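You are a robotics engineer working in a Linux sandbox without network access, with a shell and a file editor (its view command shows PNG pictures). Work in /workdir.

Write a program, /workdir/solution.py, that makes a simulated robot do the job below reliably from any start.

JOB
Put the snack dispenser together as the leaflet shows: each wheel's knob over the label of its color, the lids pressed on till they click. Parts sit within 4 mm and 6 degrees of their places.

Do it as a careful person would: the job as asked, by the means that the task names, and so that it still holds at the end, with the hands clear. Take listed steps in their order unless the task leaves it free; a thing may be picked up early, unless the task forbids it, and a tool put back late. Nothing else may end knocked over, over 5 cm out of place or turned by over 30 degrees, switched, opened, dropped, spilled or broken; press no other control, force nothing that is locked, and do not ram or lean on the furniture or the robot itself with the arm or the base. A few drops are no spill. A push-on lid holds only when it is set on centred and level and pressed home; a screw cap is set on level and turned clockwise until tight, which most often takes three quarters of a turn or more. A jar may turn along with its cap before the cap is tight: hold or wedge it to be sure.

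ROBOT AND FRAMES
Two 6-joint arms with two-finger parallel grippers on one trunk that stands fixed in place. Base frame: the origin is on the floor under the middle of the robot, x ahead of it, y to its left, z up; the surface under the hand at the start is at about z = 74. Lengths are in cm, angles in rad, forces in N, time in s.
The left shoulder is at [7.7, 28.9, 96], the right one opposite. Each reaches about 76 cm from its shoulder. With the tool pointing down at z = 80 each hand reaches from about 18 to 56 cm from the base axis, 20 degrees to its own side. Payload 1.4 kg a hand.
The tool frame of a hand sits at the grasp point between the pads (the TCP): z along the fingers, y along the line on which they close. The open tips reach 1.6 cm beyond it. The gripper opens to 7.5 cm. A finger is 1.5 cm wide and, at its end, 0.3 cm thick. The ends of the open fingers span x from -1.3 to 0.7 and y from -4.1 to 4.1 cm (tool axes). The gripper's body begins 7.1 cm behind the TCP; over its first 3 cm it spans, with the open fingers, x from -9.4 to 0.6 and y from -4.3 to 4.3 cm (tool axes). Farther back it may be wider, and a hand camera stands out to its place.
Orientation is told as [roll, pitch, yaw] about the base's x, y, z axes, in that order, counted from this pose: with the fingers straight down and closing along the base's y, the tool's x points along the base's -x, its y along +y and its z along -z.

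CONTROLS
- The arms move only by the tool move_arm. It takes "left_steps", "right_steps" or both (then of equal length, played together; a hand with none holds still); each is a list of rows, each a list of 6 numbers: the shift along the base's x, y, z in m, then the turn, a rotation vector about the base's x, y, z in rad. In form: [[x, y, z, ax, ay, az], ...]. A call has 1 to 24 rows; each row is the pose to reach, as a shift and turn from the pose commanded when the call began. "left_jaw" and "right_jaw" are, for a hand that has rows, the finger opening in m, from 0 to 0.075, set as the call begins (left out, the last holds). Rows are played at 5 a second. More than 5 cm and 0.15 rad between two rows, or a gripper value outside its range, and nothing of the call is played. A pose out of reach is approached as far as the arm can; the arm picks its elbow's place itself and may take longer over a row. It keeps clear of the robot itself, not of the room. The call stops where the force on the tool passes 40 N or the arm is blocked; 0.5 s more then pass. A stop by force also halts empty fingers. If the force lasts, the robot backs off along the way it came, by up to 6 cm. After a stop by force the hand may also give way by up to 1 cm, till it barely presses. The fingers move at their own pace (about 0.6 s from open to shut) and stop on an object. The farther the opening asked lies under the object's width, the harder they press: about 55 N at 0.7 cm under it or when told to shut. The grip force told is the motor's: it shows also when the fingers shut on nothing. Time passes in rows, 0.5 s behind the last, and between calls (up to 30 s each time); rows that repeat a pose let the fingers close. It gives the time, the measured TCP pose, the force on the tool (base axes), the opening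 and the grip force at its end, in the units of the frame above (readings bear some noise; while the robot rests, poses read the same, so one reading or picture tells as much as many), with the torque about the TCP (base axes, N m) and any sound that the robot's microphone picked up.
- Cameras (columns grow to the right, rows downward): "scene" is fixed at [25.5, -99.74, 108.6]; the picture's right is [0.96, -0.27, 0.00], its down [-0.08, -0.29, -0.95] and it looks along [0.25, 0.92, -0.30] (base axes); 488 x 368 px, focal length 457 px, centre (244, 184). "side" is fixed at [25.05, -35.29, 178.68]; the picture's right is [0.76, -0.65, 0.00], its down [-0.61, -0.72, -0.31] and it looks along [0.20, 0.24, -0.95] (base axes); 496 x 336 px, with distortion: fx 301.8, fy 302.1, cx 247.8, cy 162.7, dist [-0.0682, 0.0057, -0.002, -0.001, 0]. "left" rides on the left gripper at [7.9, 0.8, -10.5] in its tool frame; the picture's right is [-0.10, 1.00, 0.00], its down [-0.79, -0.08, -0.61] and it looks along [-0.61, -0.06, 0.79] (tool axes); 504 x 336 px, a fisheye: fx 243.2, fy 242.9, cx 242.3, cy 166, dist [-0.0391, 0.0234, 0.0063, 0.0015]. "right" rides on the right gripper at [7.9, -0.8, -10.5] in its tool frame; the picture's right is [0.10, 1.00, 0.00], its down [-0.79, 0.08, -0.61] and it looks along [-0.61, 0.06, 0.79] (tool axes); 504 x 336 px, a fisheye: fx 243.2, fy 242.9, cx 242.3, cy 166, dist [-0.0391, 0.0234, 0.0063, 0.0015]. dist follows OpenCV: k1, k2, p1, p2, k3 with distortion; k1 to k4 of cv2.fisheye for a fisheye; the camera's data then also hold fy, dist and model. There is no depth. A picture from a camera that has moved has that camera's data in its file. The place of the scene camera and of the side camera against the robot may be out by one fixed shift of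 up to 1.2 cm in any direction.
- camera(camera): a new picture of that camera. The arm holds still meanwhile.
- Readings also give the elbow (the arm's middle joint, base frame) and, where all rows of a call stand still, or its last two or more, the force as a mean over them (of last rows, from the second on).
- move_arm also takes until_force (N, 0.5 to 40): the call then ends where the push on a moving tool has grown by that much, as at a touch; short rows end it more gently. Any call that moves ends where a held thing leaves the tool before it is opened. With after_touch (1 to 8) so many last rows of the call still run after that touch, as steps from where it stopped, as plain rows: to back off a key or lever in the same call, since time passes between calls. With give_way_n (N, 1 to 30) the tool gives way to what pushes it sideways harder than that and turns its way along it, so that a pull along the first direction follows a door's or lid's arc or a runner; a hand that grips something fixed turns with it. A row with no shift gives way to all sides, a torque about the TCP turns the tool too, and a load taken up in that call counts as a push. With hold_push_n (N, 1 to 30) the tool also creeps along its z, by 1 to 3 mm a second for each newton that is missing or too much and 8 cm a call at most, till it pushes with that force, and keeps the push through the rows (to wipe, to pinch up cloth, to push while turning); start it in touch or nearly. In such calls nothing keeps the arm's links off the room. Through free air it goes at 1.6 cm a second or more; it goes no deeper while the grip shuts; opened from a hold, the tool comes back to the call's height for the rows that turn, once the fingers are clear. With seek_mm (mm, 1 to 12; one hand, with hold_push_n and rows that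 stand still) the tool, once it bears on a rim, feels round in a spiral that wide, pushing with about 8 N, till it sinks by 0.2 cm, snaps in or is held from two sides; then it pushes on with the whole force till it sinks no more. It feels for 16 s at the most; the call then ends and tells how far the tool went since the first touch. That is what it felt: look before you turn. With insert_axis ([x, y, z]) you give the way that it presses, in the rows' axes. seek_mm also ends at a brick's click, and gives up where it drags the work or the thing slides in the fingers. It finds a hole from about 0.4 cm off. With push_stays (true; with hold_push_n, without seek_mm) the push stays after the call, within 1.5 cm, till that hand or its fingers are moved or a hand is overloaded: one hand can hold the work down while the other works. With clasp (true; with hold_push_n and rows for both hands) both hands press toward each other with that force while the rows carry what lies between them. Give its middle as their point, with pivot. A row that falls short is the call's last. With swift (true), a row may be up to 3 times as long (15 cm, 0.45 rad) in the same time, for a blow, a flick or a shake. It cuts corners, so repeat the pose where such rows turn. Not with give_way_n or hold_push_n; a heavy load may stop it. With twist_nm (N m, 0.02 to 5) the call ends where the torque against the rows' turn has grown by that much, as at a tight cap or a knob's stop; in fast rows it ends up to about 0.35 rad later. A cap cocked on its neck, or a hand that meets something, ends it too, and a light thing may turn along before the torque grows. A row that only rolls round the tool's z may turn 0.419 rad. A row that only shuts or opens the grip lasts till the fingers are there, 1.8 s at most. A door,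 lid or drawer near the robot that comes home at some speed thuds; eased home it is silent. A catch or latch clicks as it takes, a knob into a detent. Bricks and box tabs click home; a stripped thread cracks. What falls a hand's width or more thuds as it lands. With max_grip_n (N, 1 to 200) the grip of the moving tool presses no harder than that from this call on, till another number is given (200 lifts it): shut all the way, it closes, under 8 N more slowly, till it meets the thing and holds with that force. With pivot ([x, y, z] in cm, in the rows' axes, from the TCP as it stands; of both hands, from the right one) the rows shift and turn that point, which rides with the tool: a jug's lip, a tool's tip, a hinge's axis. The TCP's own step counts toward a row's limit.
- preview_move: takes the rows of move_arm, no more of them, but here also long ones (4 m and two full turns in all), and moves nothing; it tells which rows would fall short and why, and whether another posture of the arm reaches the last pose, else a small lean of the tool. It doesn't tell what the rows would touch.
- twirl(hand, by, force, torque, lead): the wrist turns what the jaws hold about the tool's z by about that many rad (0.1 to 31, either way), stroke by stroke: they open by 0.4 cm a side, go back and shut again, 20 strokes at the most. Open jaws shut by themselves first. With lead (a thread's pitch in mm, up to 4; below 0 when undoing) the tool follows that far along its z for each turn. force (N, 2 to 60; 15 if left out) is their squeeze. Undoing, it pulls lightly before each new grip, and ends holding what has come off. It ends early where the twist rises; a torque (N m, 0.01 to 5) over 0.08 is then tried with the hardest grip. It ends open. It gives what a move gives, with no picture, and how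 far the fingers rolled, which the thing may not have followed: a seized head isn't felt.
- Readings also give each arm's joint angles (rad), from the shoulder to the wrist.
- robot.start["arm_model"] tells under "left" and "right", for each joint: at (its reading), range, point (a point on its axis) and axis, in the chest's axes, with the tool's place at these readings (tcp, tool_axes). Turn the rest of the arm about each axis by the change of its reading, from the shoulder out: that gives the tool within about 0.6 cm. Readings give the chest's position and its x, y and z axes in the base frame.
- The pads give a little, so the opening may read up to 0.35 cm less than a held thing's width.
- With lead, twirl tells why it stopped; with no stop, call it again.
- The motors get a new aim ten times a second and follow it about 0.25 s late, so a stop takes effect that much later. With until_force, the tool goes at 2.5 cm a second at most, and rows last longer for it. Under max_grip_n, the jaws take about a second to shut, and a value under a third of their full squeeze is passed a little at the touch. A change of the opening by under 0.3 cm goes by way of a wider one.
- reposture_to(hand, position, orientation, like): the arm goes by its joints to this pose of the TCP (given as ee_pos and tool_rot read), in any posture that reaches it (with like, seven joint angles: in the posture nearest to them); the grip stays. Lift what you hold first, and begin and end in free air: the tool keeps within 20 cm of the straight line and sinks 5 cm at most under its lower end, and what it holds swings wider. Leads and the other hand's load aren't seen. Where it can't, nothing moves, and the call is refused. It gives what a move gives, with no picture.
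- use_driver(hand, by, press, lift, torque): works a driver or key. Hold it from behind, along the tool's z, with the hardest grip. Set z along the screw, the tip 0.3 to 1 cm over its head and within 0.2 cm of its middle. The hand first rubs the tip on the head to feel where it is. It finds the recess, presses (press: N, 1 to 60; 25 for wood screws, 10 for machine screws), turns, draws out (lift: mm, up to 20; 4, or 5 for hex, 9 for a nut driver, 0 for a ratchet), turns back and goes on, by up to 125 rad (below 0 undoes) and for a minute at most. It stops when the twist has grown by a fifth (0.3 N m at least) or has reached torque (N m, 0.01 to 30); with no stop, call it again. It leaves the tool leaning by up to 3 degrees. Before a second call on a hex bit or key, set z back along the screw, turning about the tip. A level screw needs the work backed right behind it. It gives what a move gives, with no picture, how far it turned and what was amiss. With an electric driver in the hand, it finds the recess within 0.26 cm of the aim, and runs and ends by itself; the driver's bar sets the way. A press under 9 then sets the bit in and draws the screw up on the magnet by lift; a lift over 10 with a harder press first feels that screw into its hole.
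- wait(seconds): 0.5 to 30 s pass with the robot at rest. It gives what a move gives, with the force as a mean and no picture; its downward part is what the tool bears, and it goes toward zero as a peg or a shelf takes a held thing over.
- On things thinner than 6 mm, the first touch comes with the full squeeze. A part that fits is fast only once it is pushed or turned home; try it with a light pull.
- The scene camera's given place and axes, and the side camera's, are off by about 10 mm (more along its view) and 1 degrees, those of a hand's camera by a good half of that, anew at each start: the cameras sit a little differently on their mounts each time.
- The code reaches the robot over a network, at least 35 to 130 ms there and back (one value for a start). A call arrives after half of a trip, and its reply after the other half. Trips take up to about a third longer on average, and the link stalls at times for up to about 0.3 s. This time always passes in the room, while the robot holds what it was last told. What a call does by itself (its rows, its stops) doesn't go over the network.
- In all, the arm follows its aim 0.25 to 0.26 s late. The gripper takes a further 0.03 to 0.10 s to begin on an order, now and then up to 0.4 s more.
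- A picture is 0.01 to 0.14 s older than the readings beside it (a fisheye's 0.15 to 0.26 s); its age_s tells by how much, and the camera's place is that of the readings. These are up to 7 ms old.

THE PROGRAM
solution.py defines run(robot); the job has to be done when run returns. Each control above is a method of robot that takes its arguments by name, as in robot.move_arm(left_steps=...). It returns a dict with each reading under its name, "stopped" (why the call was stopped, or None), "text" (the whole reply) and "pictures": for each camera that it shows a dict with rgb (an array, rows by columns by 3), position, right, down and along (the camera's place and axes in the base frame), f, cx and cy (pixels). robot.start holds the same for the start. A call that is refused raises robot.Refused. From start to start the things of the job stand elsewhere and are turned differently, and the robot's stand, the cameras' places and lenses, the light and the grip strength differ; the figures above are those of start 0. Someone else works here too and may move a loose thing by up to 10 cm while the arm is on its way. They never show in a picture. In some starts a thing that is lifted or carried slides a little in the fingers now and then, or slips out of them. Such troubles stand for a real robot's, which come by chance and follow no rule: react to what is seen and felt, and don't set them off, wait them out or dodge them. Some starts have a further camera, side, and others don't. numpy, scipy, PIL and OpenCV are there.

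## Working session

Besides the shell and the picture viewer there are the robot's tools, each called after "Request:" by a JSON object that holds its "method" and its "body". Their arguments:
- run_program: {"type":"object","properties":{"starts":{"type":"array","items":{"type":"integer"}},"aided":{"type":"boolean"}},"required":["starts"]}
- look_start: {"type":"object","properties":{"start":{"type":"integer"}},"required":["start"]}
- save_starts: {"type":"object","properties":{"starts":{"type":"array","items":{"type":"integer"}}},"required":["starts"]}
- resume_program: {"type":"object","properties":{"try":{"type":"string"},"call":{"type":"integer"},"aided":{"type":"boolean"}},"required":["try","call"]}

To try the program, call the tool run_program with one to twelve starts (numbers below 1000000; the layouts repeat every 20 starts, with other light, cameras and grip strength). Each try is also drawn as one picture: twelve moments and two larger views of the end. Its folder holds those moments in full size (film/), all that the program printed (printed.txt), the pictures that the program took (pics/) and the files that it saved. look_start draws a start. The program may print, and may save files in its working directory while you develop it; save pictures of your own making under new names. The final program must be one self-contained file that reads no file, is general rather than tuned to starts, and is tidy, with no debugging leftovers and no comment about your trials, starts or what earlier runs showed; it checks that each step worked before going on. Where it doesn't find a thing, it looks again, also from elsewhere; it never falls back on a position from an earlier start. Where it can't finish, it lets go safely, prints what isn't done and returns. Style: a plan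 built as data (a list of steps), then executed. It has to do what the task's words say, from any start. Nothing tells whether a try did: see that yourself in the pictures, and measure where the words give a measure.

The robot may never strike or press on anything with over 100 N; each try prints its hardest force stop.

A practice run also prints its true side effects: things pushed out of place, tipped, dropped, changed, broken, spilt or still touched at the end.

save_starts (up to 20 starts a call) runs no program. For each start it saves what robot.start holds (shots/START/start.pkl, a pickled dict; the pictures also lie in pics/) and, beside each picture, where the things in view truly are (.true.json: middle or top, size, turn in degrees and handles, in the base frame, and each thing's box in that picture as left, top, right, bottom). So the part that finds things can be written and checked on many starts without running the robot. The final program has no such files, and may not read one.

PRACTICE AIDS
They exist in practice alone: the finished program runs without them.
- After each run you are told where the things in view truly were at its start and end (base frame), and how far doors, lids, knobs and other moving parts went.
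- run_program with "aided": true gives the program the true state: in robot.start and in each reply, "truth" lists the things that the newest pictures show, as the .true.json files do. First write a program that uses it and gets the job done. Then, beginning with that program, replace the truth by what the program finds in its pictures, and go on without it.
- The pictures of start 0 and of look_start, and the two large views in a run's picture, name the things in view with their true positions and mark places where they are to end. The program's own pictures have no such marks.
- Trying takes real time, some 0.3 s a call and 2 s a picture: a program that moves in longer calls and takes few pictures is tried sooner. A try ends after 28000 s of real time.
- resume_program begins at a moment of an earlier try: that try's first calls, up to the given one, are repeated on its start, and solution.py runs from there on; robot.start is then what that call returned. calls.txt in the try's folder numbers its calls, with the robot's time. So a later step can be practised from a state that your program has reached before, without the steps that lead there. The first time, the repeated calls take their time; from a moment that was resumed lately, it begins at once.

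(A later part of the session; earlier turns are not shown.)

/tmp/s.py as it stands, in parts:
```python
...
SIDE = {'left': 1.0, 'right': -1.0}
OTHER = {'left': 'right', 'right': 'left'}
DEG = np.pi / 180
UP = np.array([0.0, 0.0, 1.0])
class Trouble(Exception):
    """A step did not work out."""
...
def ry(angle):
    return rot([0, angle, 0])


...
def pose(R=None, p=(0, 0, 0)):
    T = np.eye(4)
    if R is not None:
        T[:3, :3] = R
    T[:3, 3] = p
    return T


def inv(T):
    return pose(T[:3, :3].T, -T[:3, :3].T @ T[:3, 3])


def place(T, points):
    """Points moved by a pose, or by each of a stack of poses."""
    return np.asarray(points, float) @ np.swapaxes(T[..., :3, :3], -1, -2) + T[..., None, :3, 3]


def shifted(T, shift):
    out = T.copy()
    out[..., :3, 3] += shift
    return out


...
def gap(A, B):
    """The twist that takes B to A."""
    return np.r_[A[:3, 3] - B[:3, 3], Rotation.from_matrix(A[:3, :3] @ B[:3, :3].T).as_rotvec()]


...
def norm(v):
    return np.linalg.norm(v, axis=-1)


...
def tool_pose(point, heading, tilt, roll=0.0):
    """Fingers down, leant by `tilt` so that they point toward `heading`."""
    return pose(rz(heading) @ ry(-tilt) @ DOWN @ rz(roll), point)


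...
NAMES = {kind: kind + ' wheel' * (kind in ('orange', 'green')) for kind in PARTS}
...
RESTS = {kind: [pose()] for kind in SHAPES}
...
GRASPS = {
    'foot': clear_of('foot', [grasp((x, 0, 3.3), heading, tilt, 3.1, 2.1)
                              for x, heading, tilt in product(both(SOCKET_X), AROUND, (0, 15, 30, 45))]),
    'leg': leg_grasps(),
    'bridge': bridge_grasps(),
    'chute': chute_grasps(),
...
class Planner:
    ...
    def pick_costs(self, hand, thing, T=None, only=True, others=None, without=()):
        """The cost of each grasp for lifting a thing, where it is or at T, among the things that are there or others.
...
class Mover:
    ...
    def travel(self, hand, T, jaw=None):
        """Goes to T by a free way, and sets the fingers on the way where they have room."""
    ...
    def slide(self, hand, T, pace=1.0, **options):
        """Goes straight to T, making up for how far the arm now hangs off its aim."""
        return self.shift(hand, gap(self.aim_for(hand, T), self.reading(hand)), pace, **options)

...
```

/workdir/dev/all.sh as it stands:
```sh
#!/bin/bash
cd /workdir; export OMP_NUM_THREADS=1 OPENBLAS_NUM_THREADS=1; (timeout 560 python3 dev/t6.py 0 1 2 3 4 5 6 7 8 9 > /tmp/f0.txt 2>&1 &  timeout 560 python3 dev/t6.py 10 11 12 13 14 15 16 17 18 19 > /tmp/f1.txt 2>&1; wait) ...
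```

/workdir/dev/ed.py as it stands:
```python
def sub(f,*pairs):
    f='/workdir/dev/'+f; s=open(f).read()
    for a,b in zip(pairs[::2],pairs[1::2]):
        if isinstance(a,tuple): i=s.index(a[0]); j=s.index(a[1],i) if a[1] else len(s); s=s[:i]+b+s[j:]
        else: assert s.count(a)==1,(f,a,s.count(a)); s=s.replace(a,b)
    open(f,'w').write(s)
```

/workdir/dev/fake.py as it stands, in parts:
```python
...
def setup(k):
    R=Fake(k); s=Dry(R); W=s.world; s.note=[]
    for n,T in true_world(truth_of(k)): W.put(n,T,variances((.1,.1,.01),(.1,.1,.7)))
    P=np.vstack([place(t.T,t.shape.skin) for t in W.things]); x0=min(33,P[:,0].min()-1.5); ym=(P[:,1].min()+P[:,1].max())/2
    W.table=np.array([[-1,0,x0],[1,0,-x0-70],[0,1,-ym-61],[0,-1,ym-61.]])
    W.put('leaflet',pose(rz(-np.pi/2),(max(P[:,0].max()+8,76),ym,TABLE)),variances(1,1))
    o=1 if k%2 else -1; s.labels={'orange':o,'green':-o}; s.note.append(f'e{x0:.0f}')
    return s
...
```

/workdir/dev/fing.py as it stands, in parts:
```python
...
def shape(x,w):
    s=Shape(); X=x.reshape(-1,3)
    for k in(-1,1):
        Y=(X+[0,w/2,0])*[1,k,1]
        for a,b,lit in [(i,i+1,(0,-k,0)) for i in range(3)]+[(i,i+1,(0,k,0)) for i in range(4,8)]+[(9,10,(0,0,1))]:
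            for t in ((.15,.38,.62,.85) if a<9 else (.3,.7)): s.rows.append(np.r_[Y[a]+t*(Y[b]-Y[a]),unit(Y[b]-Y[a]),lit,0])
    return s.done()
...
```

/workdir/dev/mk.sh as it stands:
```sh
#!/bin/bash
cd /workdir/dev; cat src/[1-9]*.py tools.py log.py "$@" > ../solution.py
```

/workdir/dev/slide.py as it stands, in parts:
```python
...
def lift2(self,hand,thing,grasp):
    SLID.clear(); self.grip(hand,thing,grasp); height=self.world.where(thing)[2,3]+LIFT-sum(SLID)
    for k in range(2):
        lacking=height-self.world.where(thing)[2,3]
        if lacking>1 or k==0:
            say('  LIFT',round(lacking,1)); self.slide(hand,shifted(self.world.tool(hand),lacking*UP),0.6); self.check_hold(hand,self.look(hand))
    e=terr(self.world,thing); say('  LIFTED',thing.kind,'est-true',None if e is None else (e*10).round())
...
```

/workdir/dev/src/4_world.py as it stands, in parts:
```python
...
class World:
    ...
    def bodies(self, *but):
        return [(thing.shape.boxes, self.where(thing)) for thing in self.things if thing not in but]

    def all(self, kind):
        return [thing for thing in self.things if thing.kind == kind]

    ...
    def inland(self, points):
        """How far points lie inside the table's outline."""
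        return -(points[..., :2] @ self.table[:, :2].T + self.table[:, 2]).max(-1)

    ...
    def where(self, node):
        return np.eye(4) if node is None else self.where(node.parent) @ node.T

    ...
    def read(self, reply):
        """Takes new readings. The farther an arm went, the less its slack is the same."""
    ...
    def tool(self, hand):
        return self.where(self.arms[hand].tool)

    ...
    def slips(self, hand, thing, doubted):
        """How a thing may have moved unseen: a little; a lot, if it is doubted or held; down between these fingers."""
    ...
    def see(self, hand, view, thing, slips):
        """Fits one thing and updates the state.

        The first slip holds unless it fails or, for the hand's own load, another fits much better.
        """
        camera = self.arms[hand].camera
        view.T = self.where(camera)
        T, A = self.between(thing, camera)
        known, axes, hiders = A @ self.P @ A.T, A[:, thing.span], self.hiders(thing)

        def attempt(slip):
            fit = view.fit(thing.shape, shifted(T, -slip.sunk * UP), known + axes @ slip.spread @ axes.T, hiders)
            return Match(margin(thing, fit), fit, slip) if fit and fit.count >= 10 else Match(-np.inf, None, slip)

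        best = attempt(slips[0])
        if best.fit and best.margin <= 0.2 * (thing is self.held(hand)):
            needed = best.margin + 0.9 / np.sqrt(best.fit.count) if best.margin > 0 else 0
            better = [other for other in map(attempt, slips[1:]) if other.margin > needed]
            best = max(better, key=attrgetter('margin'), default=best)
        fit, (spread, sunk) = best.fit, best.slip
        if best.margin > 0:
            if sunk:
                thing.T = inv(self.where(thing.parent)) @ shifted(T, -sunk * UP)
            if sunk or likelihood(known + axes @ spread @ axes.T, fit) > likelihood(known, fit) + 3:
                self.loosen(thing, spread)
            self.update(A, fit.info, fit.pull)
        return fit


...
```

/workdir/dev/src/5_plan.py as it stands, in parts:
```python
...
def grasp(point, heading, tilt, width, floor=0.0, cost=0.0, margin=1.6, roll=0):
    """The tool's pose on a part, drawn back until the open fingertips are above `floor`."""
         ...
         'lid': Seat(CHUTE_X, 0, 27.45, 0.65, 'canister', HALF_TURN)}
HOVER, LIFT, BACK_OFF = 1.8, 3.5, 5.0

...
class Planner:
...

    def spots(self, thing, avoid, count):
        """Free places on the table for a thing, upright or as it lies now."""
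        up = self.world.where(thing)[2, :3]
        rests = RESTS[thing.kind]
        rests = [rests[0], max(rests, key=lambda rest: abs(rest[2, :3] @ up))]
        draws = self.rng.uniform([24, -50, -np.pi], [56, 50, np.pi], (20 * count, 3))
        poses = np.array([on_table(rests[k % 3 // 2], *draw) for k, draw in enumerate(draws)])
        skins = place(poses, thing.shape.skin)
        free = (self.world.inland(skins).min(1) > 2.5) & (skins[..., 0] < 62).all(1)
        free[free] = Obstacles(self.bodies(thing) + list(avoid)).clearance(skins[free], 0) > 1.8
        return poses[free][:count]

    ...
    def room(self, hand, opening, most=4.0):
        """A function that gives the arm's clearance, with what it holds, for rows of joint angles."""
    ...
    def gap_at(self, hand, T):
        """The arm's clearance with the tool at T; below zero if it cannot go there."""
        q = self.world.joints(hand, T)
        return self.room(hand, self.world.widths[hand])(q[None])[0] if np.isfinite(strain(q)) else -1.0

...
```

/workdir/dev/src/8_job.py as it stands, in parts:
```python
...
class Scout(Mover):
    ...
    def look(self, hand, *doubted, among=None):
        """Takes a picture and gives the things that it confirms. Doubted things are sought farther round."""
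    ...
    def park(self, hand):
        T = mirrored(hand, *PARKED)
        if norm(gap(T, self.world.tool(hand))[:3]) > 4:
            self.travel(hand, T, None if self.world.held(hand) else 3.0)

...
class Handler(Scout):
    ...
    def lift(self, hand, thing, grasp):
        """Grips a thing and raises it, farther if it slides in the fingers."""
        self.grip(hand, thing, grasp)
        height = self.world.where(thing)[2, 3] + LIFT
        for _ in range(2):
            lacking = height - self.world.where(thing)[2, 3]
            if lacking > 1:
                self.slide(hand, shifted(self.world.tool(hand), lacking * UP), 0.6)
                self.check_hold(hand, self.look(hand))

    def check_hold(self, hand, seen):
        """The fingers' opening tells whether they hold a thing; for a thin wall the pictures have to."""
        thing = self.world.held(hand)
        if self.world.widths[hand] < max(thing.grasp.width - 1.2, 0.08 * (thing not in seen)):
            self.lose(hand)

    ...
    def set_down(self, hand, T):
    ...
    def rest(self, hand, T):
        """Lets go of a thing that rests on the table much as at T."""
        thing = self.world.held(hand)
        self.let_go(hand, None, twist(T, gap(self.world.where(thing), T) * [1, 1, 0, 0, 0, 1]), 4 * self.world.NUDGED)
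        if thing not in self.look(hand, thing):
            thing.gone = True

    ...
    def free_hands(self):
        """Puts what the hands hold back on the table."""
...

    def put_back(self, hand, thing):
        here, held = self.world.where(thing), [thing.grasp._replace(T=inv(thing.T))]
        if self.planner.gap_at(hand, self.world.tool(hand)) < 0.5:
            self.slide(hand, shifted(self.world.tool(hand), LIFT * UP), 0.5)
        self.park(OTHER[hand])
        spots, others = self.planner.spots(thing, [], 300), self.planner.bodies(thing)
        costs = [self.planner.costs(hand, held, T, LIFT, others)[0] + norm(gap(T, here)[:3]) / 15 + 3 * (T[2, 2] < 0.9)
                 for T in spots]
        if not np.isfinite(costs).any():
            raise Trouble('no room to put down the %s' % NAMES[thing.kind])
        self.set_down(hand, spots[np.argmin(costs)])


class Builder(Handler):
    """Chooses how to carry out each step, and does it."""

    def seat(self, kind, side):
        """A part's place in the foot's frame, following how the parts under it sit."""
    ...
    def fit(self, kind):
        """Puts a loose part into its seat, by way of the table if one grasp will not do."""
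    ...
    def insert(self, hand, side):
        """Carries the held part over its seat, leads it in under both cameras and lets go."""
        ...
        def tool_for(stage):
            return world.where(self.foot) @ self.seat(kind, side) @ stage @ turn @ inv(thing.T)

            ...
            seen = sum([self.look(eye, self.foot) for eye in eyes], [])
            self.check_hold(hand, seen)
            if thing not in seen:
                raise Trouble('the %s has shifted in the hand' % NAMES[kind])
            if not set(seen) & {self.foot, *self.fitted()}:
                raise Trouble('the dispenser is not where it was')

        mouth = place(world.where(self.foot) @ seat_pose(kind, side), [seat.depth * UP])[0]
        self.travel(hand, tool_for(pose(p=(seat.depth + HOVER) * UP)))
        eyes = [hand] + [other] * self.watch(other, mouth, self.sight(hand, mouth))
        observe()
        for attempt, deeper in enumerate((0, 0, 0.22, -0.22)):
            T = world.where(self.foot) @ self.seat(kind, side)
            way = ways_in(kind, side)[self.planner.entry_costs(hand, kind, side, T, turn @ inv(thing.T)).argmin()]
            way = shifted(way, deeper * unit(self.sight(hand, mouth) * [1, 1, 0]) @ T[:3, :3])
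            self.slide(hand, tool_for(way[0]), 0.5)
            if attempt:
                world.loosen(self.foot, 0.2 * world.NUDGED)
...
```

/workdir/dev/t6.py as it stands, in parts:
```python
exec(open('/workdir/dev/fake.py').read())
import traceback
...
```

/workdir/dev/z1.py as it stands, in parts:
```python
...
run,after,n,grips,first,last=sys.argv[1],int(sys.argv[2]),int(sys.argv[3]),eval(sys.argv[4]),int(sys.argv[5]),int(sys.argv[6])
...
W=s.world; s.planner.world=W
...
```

```bash
cd /workdir/dev; cat > /tmp/e1.py <<'EOF'
import sys; sys.path.insert(0,'/workdir/dev')
from ed import sub
sub('src/4_world.py',
'''        best = attempt(slips[0])
        if best.fit and best.margin <= 0.2 * (thing is self.held(hand)):
            needed = best.margin + 0.9 / np.sqrt(best.fit.count) if best.margin > 0 else 0
            better = [other for other in map(attempt, slips[1:]) if other.margin > needed]
            best = max(better, key=attrgetter('margin'), default=best)
''',
'''        def convinces(other):
            lead = (0.5 if other.slip.sunk else 0.9) / np.sqrt(first.fit.count)
            return other.margin > (first.margin + lead if first.margin > 0 else 0)

        best = first = attempt(slips[0])
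        if first.fit and first.margin <= 0.2 * (thing is self.held(hand)):
            best = max(filter(convinces, map(attempt, slips[1:])), key=attrgetter('margin'), default=first)
''')
sub('src/8_job.py',
'''                self.slide(hand, shifted(self.world.tool(hand), lacking * UP), 0.6)
                self.check_hold(hand, self.look(hand))
''',
'''                self.slide(hand, self.with_headroom(hand, shifted(self.world.tool(hand), lacking * UP)), 0.6)
                self.check_hold(hand, self.look(hand))

    def with_headroom(self, hand, T):
        """A smooth leg can hang lower than it seems, so it is held higher where the arm has room."""
        higher = shifted(T, HEADROOM * UP)
        return higher if self.world.held(hand).kind == 'leg' and self.planner.gap_at(hand, higher) > 0.5 else T
''',
'''        self.travel(hand, tool_for(pose(p=(seat.depth + HOVER) * UP)))
''',
'''        self.travel(hand, self.with_headroom(hand, tool_for(pose(p=(seat.depth + HOVER) * UP))))
''',
'''    def put_back(self, hand, thing):
        here, held = self.world.where(thing), [thing.grasp._replace(T=inv(thing.T))]
        if self.planner.gap_at(hand, self.world.tool(hand)) < 0.5:
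            self.slide(hand, shifted(self.world.tool(hand), LIFT * UP), 0.5)
        self.park(OTHER[hand])
        spots, others = self.planner.spots(thing, [], 300), self.planner.bodies(thing)
        costs = [self.planner.costs(hand, held, T, LIFT, others)[0] + norm(gap(T, here)[:3]) / 15 + 3 * (T[2, 2] < 0.9)
                 for T in spots]
        if not np.isfinite(costs).any():
            raise Trouble('no room to put down the %s' % NAMES[thing.kind])
        self.set_down(hand, spots[np.argmin(costs)])
''',
'''    def put_back(self, hand, thing):
        """Sets the load down so that it rests or, if this grip does not allow that, just as it hangs."""
        world, planner = self.world, self.planner
        here, held = world.where(thing), [thing.grasp._replace(T=inv(thing.T))]
        if planner.gap_at(hand, world.tool(hand)) < 0.5:
            self.slide(hand, shifted(world.tool(hand), LIFT * UP), 0.5)
        self.park(OTHER[hand])
        hanging = tool_pose((0, 0, 0), 0, 15 * DEG) @ thing.T
        hanging[2, 3] -= min(place(hanging, thing.shape.skin)[:, 2].min(), -2.2)
        for rests in (None, [hanging] * 2):
            spots, others = planner.spots(thing, [], 300, rests), planner.bodies(thing)
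            costs = [planner.costs(hand, held, T, LIFT, others)[0] + norm(gap(T, here)[:3]) / 15
                     + (max(15 - world.inland(T[:3, 3]), 0) if rests else 3 * (T[2, 2] < 0.9)) for T in spots]
            if np.isfinite(costs).any():
                return self.set_down(hand, spots[np.argmin(costs)])
        raise Trouble('no room to put down the %s' % NAMES[thing.kind])
''')
sub('src/5_plan.py',
'''HOVER, LIFT, BACK_OFF = 1.8, 3.5, 5.0''','''HOVER, LIFT, HEADROOM, BACK_OFF = 1.8, 3.5, 2.4, 5.0''',
'''    def spots(self, thing, avoid, count):
        """Free places on the table for a thing, upright or as it lies now."""
        up = self.world.where(thing)[2, :3]
        rests = RESTS[thing.kind]
        rests = [rests[0], max(rests, key=lambda rest: abs(rest[2, :3] @ up))]
''',
'''    def spots(self, thing, avoid, count, rests=None):
        """Free places on the table for a thing in two rests: unless they are given, upright and as it lies now."""
        up = self.world.where(thing)[2, :3]
        rests = rests or [RESTS[thing.kind][0], max(RESTS[thing.kind], key=lambda rest: abs(rest[2, :3] @ up))]
''')
EOF
python3 /tmp/e1.py; sed -i 's/self.slide(hand,shifted(self.world.tool(hand),lacking\*UP),0.6)/self.slide(hand,self.with_headroom(hand,shifted(self.world.tool(hand),lacking*UP)),0.6)/' slide.py; grep -n headroom slide.py | cut -c1-200
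cat src/[1-9]*.py > /tmp/cand.py; python3 lint.py /tmp/cand.py; cat t6.py; cat lib.py; cat log.py
```

```text
16:            say('  LIFT',round(lacking,1)); self.slide(hand,self.with_headroom(hand,shifted(self.world.tool(hand),lacking*UP)),0.6); self.check_hold(hand,self.look(hand))
2426 lines; long: []
exec(open('/workdir/dev/fake.py').read())
import traceback
_r=Planner.route
def route(self,hand,a,b,o):
    try: return _r(self,hand,a,b,o)
    except Trouble:
        cl=self.room(hand,o); e=np.array([a,b]); print([f.name for f in traceback.extract_stack()[-5:-1]],hand,'held',self.world.held(hand) and self.world.held(hand).kind,'ends',cl(e),self.world.tool_at(hand,e)[:,:3,3].round(0).tolist(),e.round(1).tolist()); raise
Planner.route=route
for k in sys.argv[1:]: dry(int(k))
import pickle,glob,time,sys,os
exec(''.join(open(f).read() for f in sorted(glob.glob('/workdir/dev/src/[1-9]*.py'))))
exec(open('/workdir/dev/tools.py').read())
import re,inspect,traceback
LOG=open('log.txt','w'); NPIC=[0]; CUR=[]; T00=time.time(); TRUTH=[]; SEEN=[]; QUIET=[0]
def say(*a): print(*a,file=LOG,flush=True)
def relto(self,t):
    R=inv(self.world.where(self.foot))@self.world.where(t); S=self.seat(t.kind,CUR[0])
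    return min([gap(R,S@u) for u in SEATS[t.kind].turns],key=lambda e:norm(e[3:]))
_play=Mover.play
def play(self,hand,aims,jaw=None,**o):
    if not len(aims): return True
    a0=self.reading(hand)
    try: ok=_play(self,hand,aims,jaw,**dict(o))
    except Trouble as e: say('   PLAY TROUBLE',e,self.reply['text'][-400:]); raise
    r=self.reply
    extra=[l[:230] for l in r['text'].split('\n') if not re.match(r'(left|right|chest|time)[ _]',l) and l.strip()]
    extra=[re.sub(r': the force on the tool changed.*',' FORCE',l) for l in extra]
    if not ok: extra=[str(r['stopped'])[:300]]+extra
    if not ok and not o: say('STOP',inverse(hand,np.array(aims))[[0,-1]].round(2).tolist(),inverse(hand,self.reading(hand)).round(2))
    rel=''; t=self.world.held(hand)
    if t and CUR and t.kind in SEATS:
        e=relto(self,t)
        if norm(e[:3])<9: rel=f' rel{dg(e).round(1)}'
    if len(aims)>1 or o or not ok or extra or norm(gap(a0,self.reading(hand))[:3])>.03:
        say(f"   t{r['time_s']:.0f} #{NCALL[0]} {hand[0]} n{len(aims)} {'' if jaw is None else 'jaw%.1f'%jaw} {list(o.values()) or ''} at{self.world.tool(hand)[:3,3]} off{dg(gap(self.reading(hand),aims[-1]))[:3].round(1)}{'' if norm(gap(self.reading(hand),aims[-1])[3:])<.03 else ' R%.0f'%(norm(gap(self.reading(hand),aims[-1])[3:])/DEG)} F{np.array(r[hand+'_contact_force']).round(0)} w{r[hand+'_width']}"+rel, extra or '')
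    return ok
Mover.play=play
_see=World.see
def see(self,hand,view,t,slips):
    T0=t.T.copy(); f=_see(self,hand,view,t,slips); d=dg(gap(t.T,T0))
    if f: SEEN.append(f'{t.kind[:3]}{f.support*100:.0f}/{f.count:.0f}'+('' if margin(t,f)>0 else '!')+(str(d.round(1)) if norm(d)>1.2 else ''))
    return f
World.see=see
def snapshot(W,hand,v,tag):
    NPIC[0]+=1; v.T=W.where(W.arms[hand].camera); cv2.imwrite(f'v{NPIC[0]:03d}_{hand[0]}_{tag}.jpg',draw(v,W,2),[1,85])
_look=Scout.look
def look(self,hand,*a,**k):
    SEEN.clear(); out=_look(self,hand,*a,**k); W=self.world; tag=inspect.stack()[1].function.strip('<>')
    snapshot(W,hand,self.view,tag); say(f'  LOOK {NPIC[0]} {hand[0]} {tag}',' '.join(SEEN),['GONE '+t.kind for t in W.things if t.gone] or '')
    for h in SIDE:
        t=W.held(h)
        if t and CUR and t.kind in SEATS:
            e=relto(self,t)
            if norm(e[:3])<9:
                err=''; sup=self.supports(t.kind,CUR[0])[0]; a,b=terr(W,t),terr(W,sup)
                if a is not None and b is not None: err=f'est-true {(W.where(self.foot)[:3,:3].T@(a-b)*10).round(1)}'
                say('    REL',hand[0],f'{np.degrees(np.arctan2(*self.sight(hand,W.where(t)[:3,3])[1::-1])):.0f}',dg(e).round(1),err)
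    return out
Scout.look=look
def wrapm(cls,name,fmt):
    f=getattr(cls,name)
    def g(self,*a,**k):
        say(name.upper(),fmt(self,*a,**k),f'[{time.time()-T00:.0f}s #{NCALL[0]}]'); return f(self,*a,**k)
    setattr(cls,name,g)
def gd(g): return f'z{g.T[:3,2]} p{g.T[:3,3]} w{g.width}'
def pt(W,t):
    T=W.where(t); return f'{t.kind[:3]}({T[0,3]:.0f},{T[1,3]:.0f},{yaw_of(T)/DEG:.0f}{"" if T[2,2]>.9 else " LYING"}{"" if t.side is None else " s%d"%t.side})'
wrapm(Handler,'grip',lambda s,h,t,g:(CUR.clear() or '')+f'{pt(s.world,t)} {h} {gd(g)}')
wrapm(Handler,'set_down',lambda s,h,T:(CUR.clear() or '')+f'{s.world.held(h).kind} {h} {T[:2,3]} {yaw_of(T)/DEG:.0f}')
wrapm(Builder,'insert',lambda s,h,side:(CUR.clear(),CUR.append(side)) and f'{s.world.held(h).kind} {h} {side}')
wrapm(World,'forget',lambda W,t:pt(W,t)+' by '+inspect.stack()[2].function)
_shots=Scout.shots; ALLSHOTS=[]
def shots(self,*a):
    CUR.clear(); out=_shots(self,*a); ALLSHOTS.extend(out); say('SHOTS',len(out),[np.round(p).tolist() for p in a[1]],f'[{time.time()-T00:.0f}s]'); return out
Scout.shots=shots
def dump(self,tag):
    W=deepcopy(self.world); n=NPIC[0]+1
    for sh in Finder(W,ALLSHOTS).replay(W,ALLSHOTS): snapshot(W,sh.hand,sh.view,tag)
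    ALLSHOTS.clear(); say(tag.upper(),f'pics {n}-{NPIC[0]}',' '.join(pt(W,t)+('' if terr(W,t) is None else str((terr(W,t)*10).round().astype(int))) for t in W.things),self.labels,f'[{time.time()-T00:.0f}s]')
_survey=Scout.survey
def survey(self):
    try: _survey(self)
    finally:
        dump(self,'survey')
        if self.world.table is not None:
            ins=self.world.inland(GROUND)>0; say('TABLE',[int(GROUND[ins[:,j],j,0].min()) if ins[:,j].any() else None for j in (36,76,116)],GROUND[40,ins[40],1][[0,-1]])
Scout.survey=survey
_inspect=Builder.inspect
def inspect_(self):
    try: _inspect(self)
    finally: dump(self,'inspect'); say('FITTED',[(t.kind,t.side,dg(gap(t.T,t.home)).round(1).tolist()) for t in self.fitted()])
PLAN=[s._replace(action=inspect_) if s.action is _inspect else s for s in PLAN]
_verdict=Finder.margins
def verdict(self,world,thing,most=None):
    SEEN.clear(); m=_verdict(self,world,thing,most); v=np.mean([0]+m)
    if most is None: say(f'   VERDICT {pt(world,thing)} {v:.2f}',' '.join(x.split('[')[0][3:] for x in SEEN))
    else: BEST.append((v,pt(world,thing)))
    return m
Finder.margins=verdict; BEST=[]
_find=Finder.find
def find(self,kind,likely,rests,least):
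    BEST.clear(); t0=time.process_time(); t=_find(self,kind,likely,rests,least); say('  FIND',kind,least,'YES' if t else 'NO',len(BEST),f'{time.process_time()-t0:.0f}s',[f'{v:.2f}{p}' for v,p in sorted(BEST)[::-1][:3]]); return t
Finder.find=find
_init=Trouble.__init__
def tinit(self,*a): Exception.__init__(self,*a); say('TROUBLE',*a,[f.name for f in traceback.extract_stack()[-6:-1]],f'#{NCALL[0]}')
Trouble.__init__=tinit
MID={'foot':1.9,'bridge':.8,'leg':5.25,'chute':4.4,'canister':5.6,'lid':1.35,'block':1.3}
def terr(W,t):
    c=place(W.where(t),[(0,.065*(t.kind not in MID),MID.get(t.kind,0))])[0]; d=[c-u['centre'] for u in TRUTH if TNAMES.get(u['name'])==t.kind]
    d=[e for e in d if norm(e)<4]
    return min(d,key=norm) if d else None
def picture(self,hand):
    self.play(hand,[self.aims[hand]]); r=self.robot.camera(camera=hand); TRUTH[:]=r.get('truth',[]); self.view=View(r['pictures'][hand]); return self.view
Mover.picture=picture
NCALL=[0]
class Counted:
    def __init__(s,r): s.r=r; s.start=r.start; s.Refused=r.Refused
    def move_arm(s,**k): NCALL[0]+=1; return s.r.move_arm(**k)
    def camera(s,**k): NCALL[0]+=1; return s.r.camera(**k)
_run=run
def run(robot):
    try: _run(Counted(robot))
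    except Exception: say(traceback.format_exc()); print(traceback.format_exc()[-700:])
_see2=World.see
def see2(self,hand,view,t,slips):
    if t.grasp and len(slips)>2:
        cam=self.arms[hand].camera; view.T=self.where(cam); T,A=self.between(t,cam); known,axes,hid=A@self.P@A.T,A[:,t.span],self.hiders(t)
        fs=[view.fit(t.shape,shifted(T,-s.sunk*UP),known+axes@s.spread@axes.T,hid) for s in slips]
        if fs[0]: say('    ALT',t.kind,'own' if self.held(hand) is t else 'far',f'n{fs[0].count:.0f}',' '.join('%.2f'%margin(t,f) if f and f.count>=10 else '-9' for f in fs),'z'+'/'.join('%.1f'%(f.step[2]-s.sunk) if f else '-' for f,s in zip(fs,slips)))
    return _see2(self,hand,view,t,slips)
World.see=see2
```

```bash
cd /workdir; export OMP_NUM_THREADS=1 OPENBLAS_NUM_THREADS=1; cat > dev/p1.py <<'EOF'
exec(open('/workdir/dev/fake.py').read())
for k,ang in product((16,3,9),(40,-40,75)):
    s=setup(k); W=s.world
    for h in SIDE: s.park(h)
    leg=W.all('leg')[0]; c={h:s.planner.pick_costs(h,leg) for h in SIDE}; h=min(SIDE,key=lambda h:c[h].min())
    s.lift(h,leg,GRASPS['leg'][c[h].argmin()]); z=W.where(leg)[2,3]
    leg.T=pose(ry(ang*DEG))@shifted(leg.T,W.tool(h)[:3,:3].T@(-2.2*UP))
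    t0=time.time()
    try:
        s.free_hands(); print(k,ang,'lifted z',round(z,1),'ok',s.note, W.held(h), W.where(leg)[:3,3].round(1), W.where(leg)[2,:3].round(2), round(W.inland(W.where(leg)[:3,3]),1), f'{time.time()-t0:.1f}s')
    except Trouble as e: print(k,ang,'TROUBLE',e)
EOF
timeout 280 python3 dev/p1.py; cd dev; timeout 200 python3 y1.py 2>&1 | tail -20
```

```text
16 40 lifted z 80.3 ok ['e25', 'legR20>T'] None [ 44.9 -25.1  74. ] [0. 0. 1.] 20.3 0.9s
16 -40 lifted z 80.3 ok ['e25', 'legR20>T'] None [ 43.  -16.2  74. ] [0. 0. 1.] 18.5 0.8s
16 75 lifted z 80.3 ok ['e25', 'legR20>TL'] None [ 44.3 -35.4  75.3] [ 0.85 -0.49  0.17] 19.7 1.4s
3 40 lifted z 80.3 ok ['e19', 'legR20>T'] None [ 41.6 -20.7  74. ] [0. 0. 1.] 22.9 0.7s
3 -40 lifted z 80.3 ok ['e19', 'legR20>T'] None [ 45.5 -12.9  74. ] [0. 0. 1.] 26.9 0.8s
3 75 lifted z 80.3 ok ['e19', 'legR20>TL'] None [ 37.5 -19.7  75.2] [-0.25 -0.95  0.17] 18.9 0.9s
9 40 lifted z 80.3 ok ['e28', 'legR30>T'] None [ 48.4 -12.9  74. ] [0. 0. 1.] 20.3 0.8s
9 -40 lifted z 80.3 ok ['e28', 'legR30>T'] None [ 45.5 -12.9  74. ] [0. 0. 1.] 17.4 0.9s
9 75 lifted z 80.3 ok ['e28', 'legR30>TL'] None [ 45.  -16.   76.2] [-0.26 -0.97  0.  ] 16.9 0.9s
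33 l foo67/166 blo80/19 lid49/41! lid51/61 can58/24 can53/288 leg70/32 | foo(41.6,3.5,74.0 -40) tool [49.9 -3.3 85.2] read [50.3 -3.3 85.2] leg(49.6,-3.5,78.6 -44)
34 r leg70/41 | foo(41.6,3.5,74.0 -40) tool [50.1 -3.2 82.2] read [50.5 -3.3 82.2] leg(49.8,-3.5,75.5 -44)
35 r foo78/266 bri66/61 blo79/71 can54/163 chu65/43 chu64/32 gre62/23 leg71/61 leg68/62 | foo(41.6,3.5,73.9 -40) tool [48.9 -4.2 86.1] read [49.4 -4.3 86.1] 
36 l foo64/156 blo77/18 lid48/41! lid48/61 can57/24 can55/289 leg79/10 leg62/46 | foo(41.6,3.5,73.9 -40) tool [48.9 -4.2 86.1] read [49.4 -4.3 86.1] 
37 r foo67/115 blo84/132 can46/121 can60/177 chu66/43 leg72/61 leg63/61 | foo(41.6,3.5,73.9 -40) tool [ 54.7 -17.6  86.1] read [ 55.2 -17.7  85.9] 
38 r foo65/121 blo84/137 can46/116 can61/175 chu69/18 leg72/64 leg65/62 | foo(41.6,3.5,73.9 -40) tool [ 55.8 -17.5  83.3] read [ 56.4 -17.6  83.2] 
39 r foo63/118 blo83/140 can45/121 can60/174 chu60/12! leg74/64 leg70/61 | foo(41.6,3.5,73.9 -40) tool [ 56.8 -17.3  81.3] read [ 57.4 -17.4  81.2] 
[[-0.22 -0.84 -0.5   3.58]
 [-0.97  0.26  0.    0.01]
 [ 0.12  0.48 -0.87  5.93]
 [ 0.    0.    0.    1.  ]]
40 r foo63/107 blo85/137 can49/119 can60/177 chu70/26 leg71/63 leg70/61[11.  1. 15. -0.  0.  1.] | foo(41.6,3.5,73.9 -40) tool [ 56.8 -17.2  84.3] read [ 57.5 -17.3  84.3] leg(56.4,-17.3,75.5 -61)
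[[-0.21 -0.84 -0.5   4.69]
 [-0.97  0.25 -0.01  0.07]
 [ 0.13  0.48 -0.87  7.46]
 [ 0.    0.    0.    1.  ]]
41 r foo76/182[-3.  1.  0.  0.  0.  0.] bri78/63 can61/17 can55/187 chu66/28 gre59/33 leg72/34 leg73/77[-0. -1. -0. -1. -1. -2.] | foo(41.5,3.5,73.9 -40) tool [35.4 10.1 86.4] read [35.8 10.3 86.4] leg(35.4,9.2,77.7 -21)
42 l foo65/197 blo57/24! lid72/10 lid64/34 can76/119 can61/178 chu85/75 leg67/25 leg69/28 | foo(41.5,3.5,73.9 -40) tool [35.4 10.1 86.4] read [35.8 10.3 86.4] leg(35.4,9.2,77.7 -21)
43 r foo74/173 bri79/58 can49/47! can56/185 chu61/15 gre62/13 leg78/14 leg70/78 | foo(41.4,3.5,73.9 -40) tool [35.3 10.3 85.6] read [35.6 10.6 85.5] leg(35.5,9.5,76.8 -16)
44 l foo65/198 blo51/25! lid70/10 lid64/34 can78/119 can59/178 chu85/75 leg66/25 leg60/31 | foo(41.4,3.5,73.9 -40) tool [35.3 10.3 85.6] read [35.6 10.6 85.5] leg(35.5,9.5,76.8 -16)
```

```bash
cd /workdir/dev; ./all.sh | cut -c1-200; ./mk.sh slide.py
```

```text
0 ok 34s sim639 e28 briR20>T fooR15>(46,-12,-135) fooR15>(43,-1,175) legR30 legR20 briR20 chuL40 chuL40>T chuL30 oraL15>T oraL39 greL12>T greL44 canL40 canL69p lidR30 lidR40
1 ok 44s sim606 e27 briR20>T fooR15>(43,-14,-126) fooR0>(42,-2,-176) legR30 legR20 briR20 chuL40 chuL30 oraL39 greL52p>T greR25 canL50 canR45p>T <<['carry_out', 'set_down', 'set_down', 'travel'] right
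2 ok 34s sim601 e23 briL20>T fooR15>(43,-2,170) legR30 legR20 briL30 chuL40 chuL50>T chuL30 oraL15>T oraL45 greL19>T greL37 canL50 canL30 lidR30 lidR40
3 ok 22s sim548 e19 fooR30>(51,1,-108) fooL30>(44,1,-78) legR30 legR20 briL30 chuL40 chuL10 oraL0>T oraL44 greL39 canL50 canL40 lidR40 lidR40
4 ok 34s sim566 e20 briL20>T fooL30>(40,5,180) legL30 legR20 briL20 chuL30 chuL10 oraL44 greL12>T greL44 canL20 canL30 lidR40 lidR30(nowatch)
5 ok 22s sim532 e27 legR40 legR20 briL30 chuL40 chuL20 oraL29>T oraL39 greL15>T greR37 canL50 canL50 lidR40 lidR40
6 ok 30s sim597 e33 briL20>T fooR30>(48,-4,155) legR40 legR20 briL30 chuL50 chuL30 canL30>T oraL52p>T oraL38 greL15>T greL12 canL60 canL60>T canL40 lidR40 lidR40
7 ok 26s sim576 e24 briR30>T fooR15>(44,-2,-177) legR40 legR20 briR20 chuL40 chuR30 oraL15>T oraL37 greL12>T greL44 canL45p canL40 lidR40 lidR30
8 ok 26s sim609 e28 briR20>T fooL45>(44,-2,175) legR30 legR20 briR20 chuL50 chuL20 oraL49>T oraL23 greL0>T greL44 canL50 canL40 lidR40 lidR30
9 ok 23s sim629 e28 briR20>T fooR30>(48,9,-111) fooL15>(40,1,-81) legR30 legR30 briR20 chuL30 chuL20 oraL15>T oraL37 greL15>T greL44 canL60 canL45p>T canL30 lidR30 lidR40
10 ok 26s sim582 e21 briL20>T fooR15>(41,1,-174) legR30 legR20 briL20 chuL30 chuL20 oraL27>T oraL44 greL37 canL40 canL30 lidR30 lidR40
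11 ok 35s sim633 e27 briL20>T fooR15>(42,0,-41) chuR40>T legR30 legR30 briL20 chuR30 chuL40>T chuL20 oraL15>T oraL25 greL39 canL40 canL45p>T canL20 lidR40 lidR40
12 ok 27s sim544 e25 greR37>T legR30 legR20 briR30 chuR40 chuL30 canL20>T oraL47p>T oraL37 greL44 canL60 canL50 lidR40 lidR40
13 ok 30s sim603 e24 canL20>T fooL15>(51,4,-45) fooR30>(43,-0,-85) legR30 legR20 briL30 chuL40 chuL20 oraL0>T oraL37 greL15>T greR37 canL50 canL50 lidR40 lidR30
14 ok 31s sim593 e18 fooR15>(45,-6,-44) fooR30>(42,1,-24) legR30 legR20 briL20 chuR50 chuL30 oraL15>T oraL12 greL12>T greR37 canL40 canL40>T canL20 lidR40 lidR40
15 ok 33s sim601 e23 briL20>T fooL0>(36,-3,123) fooR15>(39,-0,143) legR20 legR20 briL20 chuL30 chuL10 oraL39 greL44 canL45p>T canL40 canL55p>T canL20 lidR30(nowatch) lidR40
16 ok 24s sim540 e25 chuL20>T fooL15>(51,4,-37) fooR30>(43,-1,-77) legR30 legR20 briR20 chuL40 chuL30 oraL23 greL44 canL50 canL60 lidR40 lidR40
17 ok 18s sim496 e23 legR30 legR20 briR10 chuL50 chuL70 oraR39 greR30>T greL44 canL60 canL55p lidR40 lidR40
18 ok 24s sim586 e31 briR20>T fooR30>(50,3,-111) fooL0>(43,3,-81) legR40 legR20 briR30 chuL30 chuL20 oraL44 greL27>T greL37 canL40 canL40 lidR40 lidR40
19 ok 22s sim584 e24 briR20>T fooL0>(40,-0,-29) legR30 legR20 briR20 chuL30 chuL20 oraL15>T oraR45 greL12 canL40 canL20 lidR30 lidR40
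```

Request:
{"method": "run_program", "body": {"starts": [336,340,341,342], "aided": true}}

```text
start 336: the program ran to its end; ended at 1056 s after 758 calls; force stops 0; side effects: none; picture: runs/042_start336/film.png
truly, at the start (base frame, cm): dispenser foot middle [53.6, -4.3, 75.9], turned -7.0 degrees; bridge board middle [29.3, 9.7, 74.8], turned 92.0 degrees; steel leg middle [38.9, -23.1, 79.6], turned -94.0 degrees; chute middle [50.3, 12.3, 78.4], turned -103.0 degrees; orange paddle wheel middle [34.9, 29.1, 75.6], turned 118.0 degrees; clear canister middle [62.5, 16.8, 79.6], turned -60.0 degrees; steel leg middle [38.5, -30.1, 79.6], turned -94.0 degrees; chute middle [45.4, 28.7, 78.4], turned 84.0 degrees; green paddle wheel middle [49.2, 37.6, 75.9], turned -133.0 degrees; clear canister middle [74.5, 16.9, 79.6], turned -12.0 degrees; canister lid middle [32.2, -10.8, 75.3], turned -62.0 degrees; canister lid middle [35.0, -41.5, 75.3], turned -14.0 degrees; packing block middle [38.7, -26.6, 75.3], turned -94.0 degrees
truly, at the end (base frame, cm): dispenser foot middle [41.7, 0.1, 75.9], turned -60.0 degrees; bridge board middle [41.7, 0.1, 84.9], turned 120.0 degrees; steel leg middle [36.3, 9.5, 80.8], turned -121.0 degrees; chute middle [39.4, 4.1, 87.7], turned -60.0 degrees; orange paddle wheel middle [38.6, 3.7, 88.5], turned -60.0 degrees; clear canister middle [44.1, -4.0, 96.5], turned -61.0 degrees; steel leg middle [47.1, -9.2, 80.8], turned -93.0 degrees; chute middle [44.1, -4.0, 87.7], turned -61.0 degrees; green paddle wheel middle [43.4, -4.3, 88.5], turned -61.0 degrees; clear canister middle [39.4, 4.1, 96.5], turned -60.0 degrees; canister lid middle [44.1, -4.0, 102.8], turned -61.0 degrees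; canister lid middle [39.4, 4.1, 102.8], turned 120.0 degrees; packing block middle [38.6, -26.6, 75.3], turned -94.0 degrees
Trouble: the foot is not where it was
The dispenser is assembled.

start 340: the program ran to its end; ended at 966 s after 710 calls; force stops 0; side effects: none; picture: runs/042_start340/film.png
truly, at the start (base frame, cm): dispenser foot middle [55.1, -7.0, 75.9], turned -115.0 degrees; bridge board middle [37.0, -12.7, 74.8], turned -99.0 degrees; steel leg middle [47.8, -31.0, 79.6], turned -111.0 degrees; chute middle [62.2, 19.2, 78.4], turned -62.0 degrees; orange paddle wheel middle [33.9, 18.9, 75.6], turned 101.0 degrees; clear canister middle [75.5, 11.2, 79.6], turned 46.0 degrees; steel leg middle [45.3, -37.5, 79.6], turned -111.0 degrees; chute middle [38.7, 30.7, 78.4], turned 86.0 degrees; green paddle wheel middle [32.9, 9.6, 75.9], turned -92.0 degrees; clear canister middle [51.3, 19.4, 79.6], turned 60.0 degrees; canister lid middle [35.1, -36.3, 75.3], turned 77.0 degrees; canister lid middle [38.7, -52.8, 75.3], turned -164.0 degrees; packing block middle [46.5, -34.2, 75.3], turned -111.0 degrees
truly, at the end (base frame, cm): dispenser foot middle [44.2, -1.9, 75.9], turned 176.0 degrees; bridge board middle [44.3, -1.8, 84.9], turned 177.0 degrees; steel leg middle [55.0, -2.5, 80.8], turned -52.0 degrees; chute middle [39.6, -1.6, 87.7], turned -3.0 degrees; orange paddle wheel middle [49.0, -1.2, 88.5], turned 177.0 degrees; clear canister middle [39.6, -1.6, 96.5], turned -4.0 degrees; steel leg middle [33.5, -1.1, 80.8], turned 19.0 degrees; chute middle [49.0, -2.1, 87.7], turned -3.0 degrees; green paddle wheel middle [39.7, -0.7, 88.5], turned 177.0 degrees; clear canister middle [49.0,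 -2.1, 96.5], turned -2.0 degrees; canister lid middle [49.0, -2.1, 102.8], turned 179.0 degrees; canister lid middle [39.6, -1.6, 102.8], turned -4.0 degrees; packing block middle [46.5, -34.2, 75.3], turned -111.0 degrees; candy chimney middle [37.5, 76.5, 76.0], turned -90.0 degrees
The dispenser is assembled.

start 341: the program ran to its end; ended at 1084 s after 561 calls; force stops 0; side effects: sd bridge on the floor; picture: runs/042_start341/film.png
truly, at the start (base frame, cm): dispenser foot middle [52.0, -14.1, 75.9], turned -86.0 degrees; bridge board middle [34.7, -15.4, 74.8], turned 102.0 degrees; steel leg middle [42.1, -34.4, 79.6], turned -87.0 degrees; chute middle [55.2, 23.6, 78.4], turned 55.0 degrees; orange paddle wheel middle [40.1, 11.4, 75.6], turned -101.0 degrees; clear canister middle [64.6, -9.2, 79.6], turned 82.0 degrees; steel leg middle [42.5, -41.4, 79.6], turned -87.0 degrees; chute middle [50.2, 9.5, 78.4], turned 176.0 degrees; green paddle wheel middle [59.4, 5.1, 75.9], turned 36.0 degrees; clear canister middle [42.2, 24.6, 79.6], turned 170.0 degrees; canister lid middle [33.0, -40.9, 75.3], turned 71.0 degrees; canister lid middle [52.9, -35.9, 75.3], turned -35.0 degrees; packing block middle [42.3, -37.9, 75.3], turned -87.0 degrees; candy chimney middle [37.5, 76.5, 76.0], turned -90.0 degrees
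truly, at the end (base frame, cm): dispenser foot middle [39.8, -1.5, 75.9], turned 175.0 degrees; bridge board middle [14.2, -25.4, 4.0], turned -62.0 degrees; steel leg middle [29.1, -0.5, 80.8], turned 57.0 degrees; chute middle [55.2, 23.6, 78.4], turned 55.0 degrees; orange paddle wheel middle [40.1, 11.4, 75.6], turned -101.0 degrees; clear canister middle [64.6, -9.2, 79.6], turned 82.0 degrees; steel leg middle [50.6, -2.4, 80.8], turned -70.0 degrees; chute middle [50.2, 9.5, 78.4], turned 176.0 degrees; green paddle wheel middle [59.4, 5.1, 75.9], turned 36.0 degrees; clear canister middle [42.2, 24.6, 79.6], turned 170.0 degrees; canister lid middle [33.0, -40.9, 75.3], turned 71.0 degrees; canister lid middle [52.9, -35.9, 75.3], turned -35.0 degrees; packing block middle [42.3, -37.9, 75.3], turned -87.0 degrees; candy chimney middle [37.5, 76.5, 76.0], turned -90.0 degrees
Trouble: a thing is not where it was
Trouble: the bridge is not where it was
Trouble: not found: bridge
Trouble: not found: bridge
Not done: set the bridge on the pegs; set the chutes into the bridge; fit the orange wheel over its label; fit the green wheel over its label; set the canisters on the chutes; press on the lids; check the dispenser
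Parts not seen in their places: bridge, chute, chute, orange wheel, green wheel, canister, canister, lid, lid

start 342: the program ran to its end; ended at 1167 s after 896 calls; force stops 0; side effects: none; picture: runs/042_start342/film.png
truly, at the start (base frame, cm): dispenser foot middle [52.8, -9.5, 75.9], turned -150.0 degrees; bridge board middle [29.1, -10.8, 74.8], turned -95.0 degrees; steel leg middle [46.5, -29.6, 79.6], turned -72.0 degrees; chute middle [44.4, 23.6, 78.4], turned 159.0 degrees; orange paddle wheel middle [36.4, 13.3, 75.6], turned -87.0 degrees; clear canister middle [60.3, 9.3, 79.6], turned 145.0 degrees; steel leg middle [48.7, -36.2, 79.6], turned -72.0 degrees; chute middle [71.0, 21.3, 78.4], turned 0.0 degrees; green paddle wheel middle [28.0, 13.9, 75.9], turned 15.0 degrees; clear canister middle [57.4, 32.2, 79.6], turned -104.0 degrees; canister lid middle [29.4, -30.1, 75.3], turned -11.0 degrees; canister lid middle [36.2, -54.6, 75.3], turned 105.0 degrees; packing block middle [47.6, -32.9, 75.3], turned -72.0 degrees
truly, at the end (base frame, cm): dispenser foot middle [40.8, 0.4, 75.9], turned 179.0 degrees; bridge board middle [40.8, 0.4, 84.9], turned 0.0 degrees; steel leg middle [51.6, 0.3, 80.8], turned -45.0 degrees; chute middle [45.5, 0.3, 87.7], turned -1.0 degrees; orange paddle wheel middle [45.5, 1.4, 88.5], turned 179.0 degrees; clear canister middle [45.5, 0.3, 96.5], turned 178.0 degrees; steel leg middle [30.0, 0.4, 80.8], turned 80.0 degrees; chute middle [36.1, 0.4, 87.7], turned -180.0 degrees; green paddle wheel middle [36.0, 1.0, 88.5], turned -180.0 degrees; clear canister middle [36.1, 0.4, 96.5], turned -180.0 degrees; canister lid middle [45.5, 0.3, 102.8], turned -2.0 degrees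; canister lid middle [36.1, 0.4, 102.8], turned -180.0 degrees; packing block middle [47.6, -32.9, 75.3], turned -72.0 degrees; candy chimney middle [32.5, 81.5, 76.0], turned -90.0 degrees
Trouble: the orange wheel is not where it was
The dispenser is assembled.
```

```bash
cd /workdir/runs/042_start341; ls | head -5; grep -n -E "^(GRIP|SET_DOWN|INSERT|TROUBLE|SLID|FORGET|SURVEY|TABLE|SHOTS)|LIFT" log.txt | cut -c1-260
```

```text
calls.txt
film
film.png
log.txt
pics
17:SHOTS 12 [] [45s]
45:SURVEY pics 1-12 foo(52,-15,-87)[ 3 -6  0] lea(85,-17,-92) blo(42,-38,-88)[ 1 -5  0] leg(42,-35,-88)[ 1 -5  0] leg(42,-42,-88)[ 0 -5  1] bri(35,-16,102)[ 3 -4  0] chu(56,23,-125)[ 7 -7  0] chu(51,9,175)[ 6 -7  0] ora(41,11,-101)[ 7 -5  0] gre(60,4,36)[ 5 -7
46:TABLE [11, 19, 28] [-74.  47.]
47:GRIP bri(35,-16,102) right z[ 0.34  0.   -0.94] p[-0.31  0.    2.04] w5.6 [133s #39]
59:SLID bridge by 0.2 w5.54
60:  LIFT 3.3
63:  LIFTED bridge est-true [ 3. -5. -0.]
64:SET_DOWN bridge right [ 24.56 -37.18] -104 [158s #56]
73:GRIP foo(52,-15,-87) right z[ 0.  0. -1.] p[10.8  0.   3.7] w3.1 [180s #68]
74:TROUBLE a thing is not where it was ['execute', 'place_foot', 'grip2', 'g', 'grip'] #68
88:SHOTS 12 [] [215s]
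94:FORGET bri(25,-37,-104) by check [216s #105]
114:SHOTS 8 [[27.0, -39.0, 76.0], [27.0, -47.0, 76.0], [27.0, -29.0, 76.0]] [289s]
137:SHOTS 8 [[27.0, -38.0, 76.0], [27.0, -30.0, 76.0], [27.0, -46.0, 76.0]] [363s]
161:SHOTS 8 [[27.0, -38.0, 76.0], [27.0, -30.0, 76.0], [27.0, -46.0, 76.0]] [446s]
178:SURVEY pics 19-54 foo(52,-15,-87)[ 3 -7  0] lea(85,-17,-92) blo(42,-39,-87)[ 1 -6  0] leg(42,-35,-86)[ 2 -6  0] leg(43,-42,-87)[ 1 -6  1] chu(56,23,-125)[ 6 -7  0] chu(51,9,175)[ 5 -7  0] ora(41,11,-101)[ 6 -6  0] gre(60,4,36)[ 4 -7  0] can(65,-10,81)[ 2 -
179:TABLE [11, 19, 28] [-74.  47.]
180:GRIP foo(52,-15,-87) right z[-0.07  0.25 -0.97] p[10.84 -0.14  3.83] w3.1 [493s #174]
211:GRIP foo(43,-15,-127) right z[ 0.  0. -1.] p[10.8  0.   3.7] w3.1 [536s #209]
241:GRIP leg(43,-42,-87) right z[-0.13  0.48 -0.87] p[0. 0. 7.] w2.0 [566s #242]
249:  LIFT 3.5
253:  LIFTED leg est-true [ 0. -6.  1.]
254:INSERT leg right -1 [579s #255]
283:GRIP leg(42,-35,-90) right z[ 0.09  0.33 -0.94] p[0. 0. 7.] w2.0 [608s #283]
295:  LIFT 3.5
299:  LIFTED leg est-true [ 0. -6.  1.]
300:INSERT leg right 1 [624s #300]
330:GRIP bri(22,-53,92) right z[-0.34  0.   -0.94] p[ 0.31 -0.    2.04] w5.6 [662s #328]
335:TROUBLE the bridge is not where it was ['lift2', 'grip2', 'g', 'grip', 'close_in'] #334
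338:FORGET bri(22,-53,92) by grip [674s #336]
355:SHOTS 14 [[22.0, -53.0, 74.0]] [724s]
378:SHOTS 8 [[26.0, -52.0, 76.0], [27.0, -44.0, 76.0], [27.0, -60.0, 76.0]] [796s]
401:SHOTS 8 [[20.0, -53.0, 76.0], [27.0, -58.0, 76.0], [27.0, -46.0, 76.0]] [885s]
425:SHOTS 8 [[26.0, -52.0, 76.0], [26.0, -60.0, 76.0], [19.0, -56.0, 76.0]] [976s]
441:TROUBLE not found: bridge ['run', 'run', 'execute', 'survey', 'survey'] #449
442:SURVEY pics 94-131 foo(40,-2,174)[ 4 -5  0] lea(85,-17,-92) blo(42,-39,-88)[ 1 -6  0] leg(30,-1,54 s1)[ 4 -4  1] leg(51,-3,-66 s-1)[ 4 -7  1] chu(56,23,-125)[ 6 -7  0] chu(51,9,176)[ 5 -7  0] ora(41,11,-101)[ 6 -6  0] gre(60,4,36)[ 4 -7  0] can(65,-10,81)[
443:TABLE [11, 19, 28] [-74.  47.]
458:SHOTS 14 [[22.0, -53.0, 74.0]] [1107s]
481:SHOTS 8 [[26.0, -52.0, 76.0], [27.0, -44.0, 76.0], [26.0, -60.0, 76.0]] [1188s]
504:SHOTS 8 [[26.0, -53.0, 76.0], [18.0, -54.0, 76.0], [27.0, -45.0, 76.0]] [1277s]
527:SHOTS 8 [[26.0, -55.0, 76.0], [27.0, -46.0, 76.0], [18.0, -55.0, 76.0]] [1375s]
543:TROUBLE not found: bridge ['run', 'run', 'execute', 'survey', 'survey'] #561
544:SURVEY pics 132-169 foo(40,-2,174)[ 4 -5  0] lea(85,-17,-92) blo(42,-39,-88)[ 1 -6  0] leg(30,-1,54 s1)[ 4 -4  1] leg(51,-3,-66 s-1)[ 4 -7  1] chu(56,23,-125)[ 6 -7  0] chu(51,9,176)[ 5 -7  0] ora(41,11,-101)[ 6 -6  0] gre(60,4,36)[ 4 -7  0] can(65,-10,81)
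545:TABLE [11, 19, 28] [-74.  47.]
```

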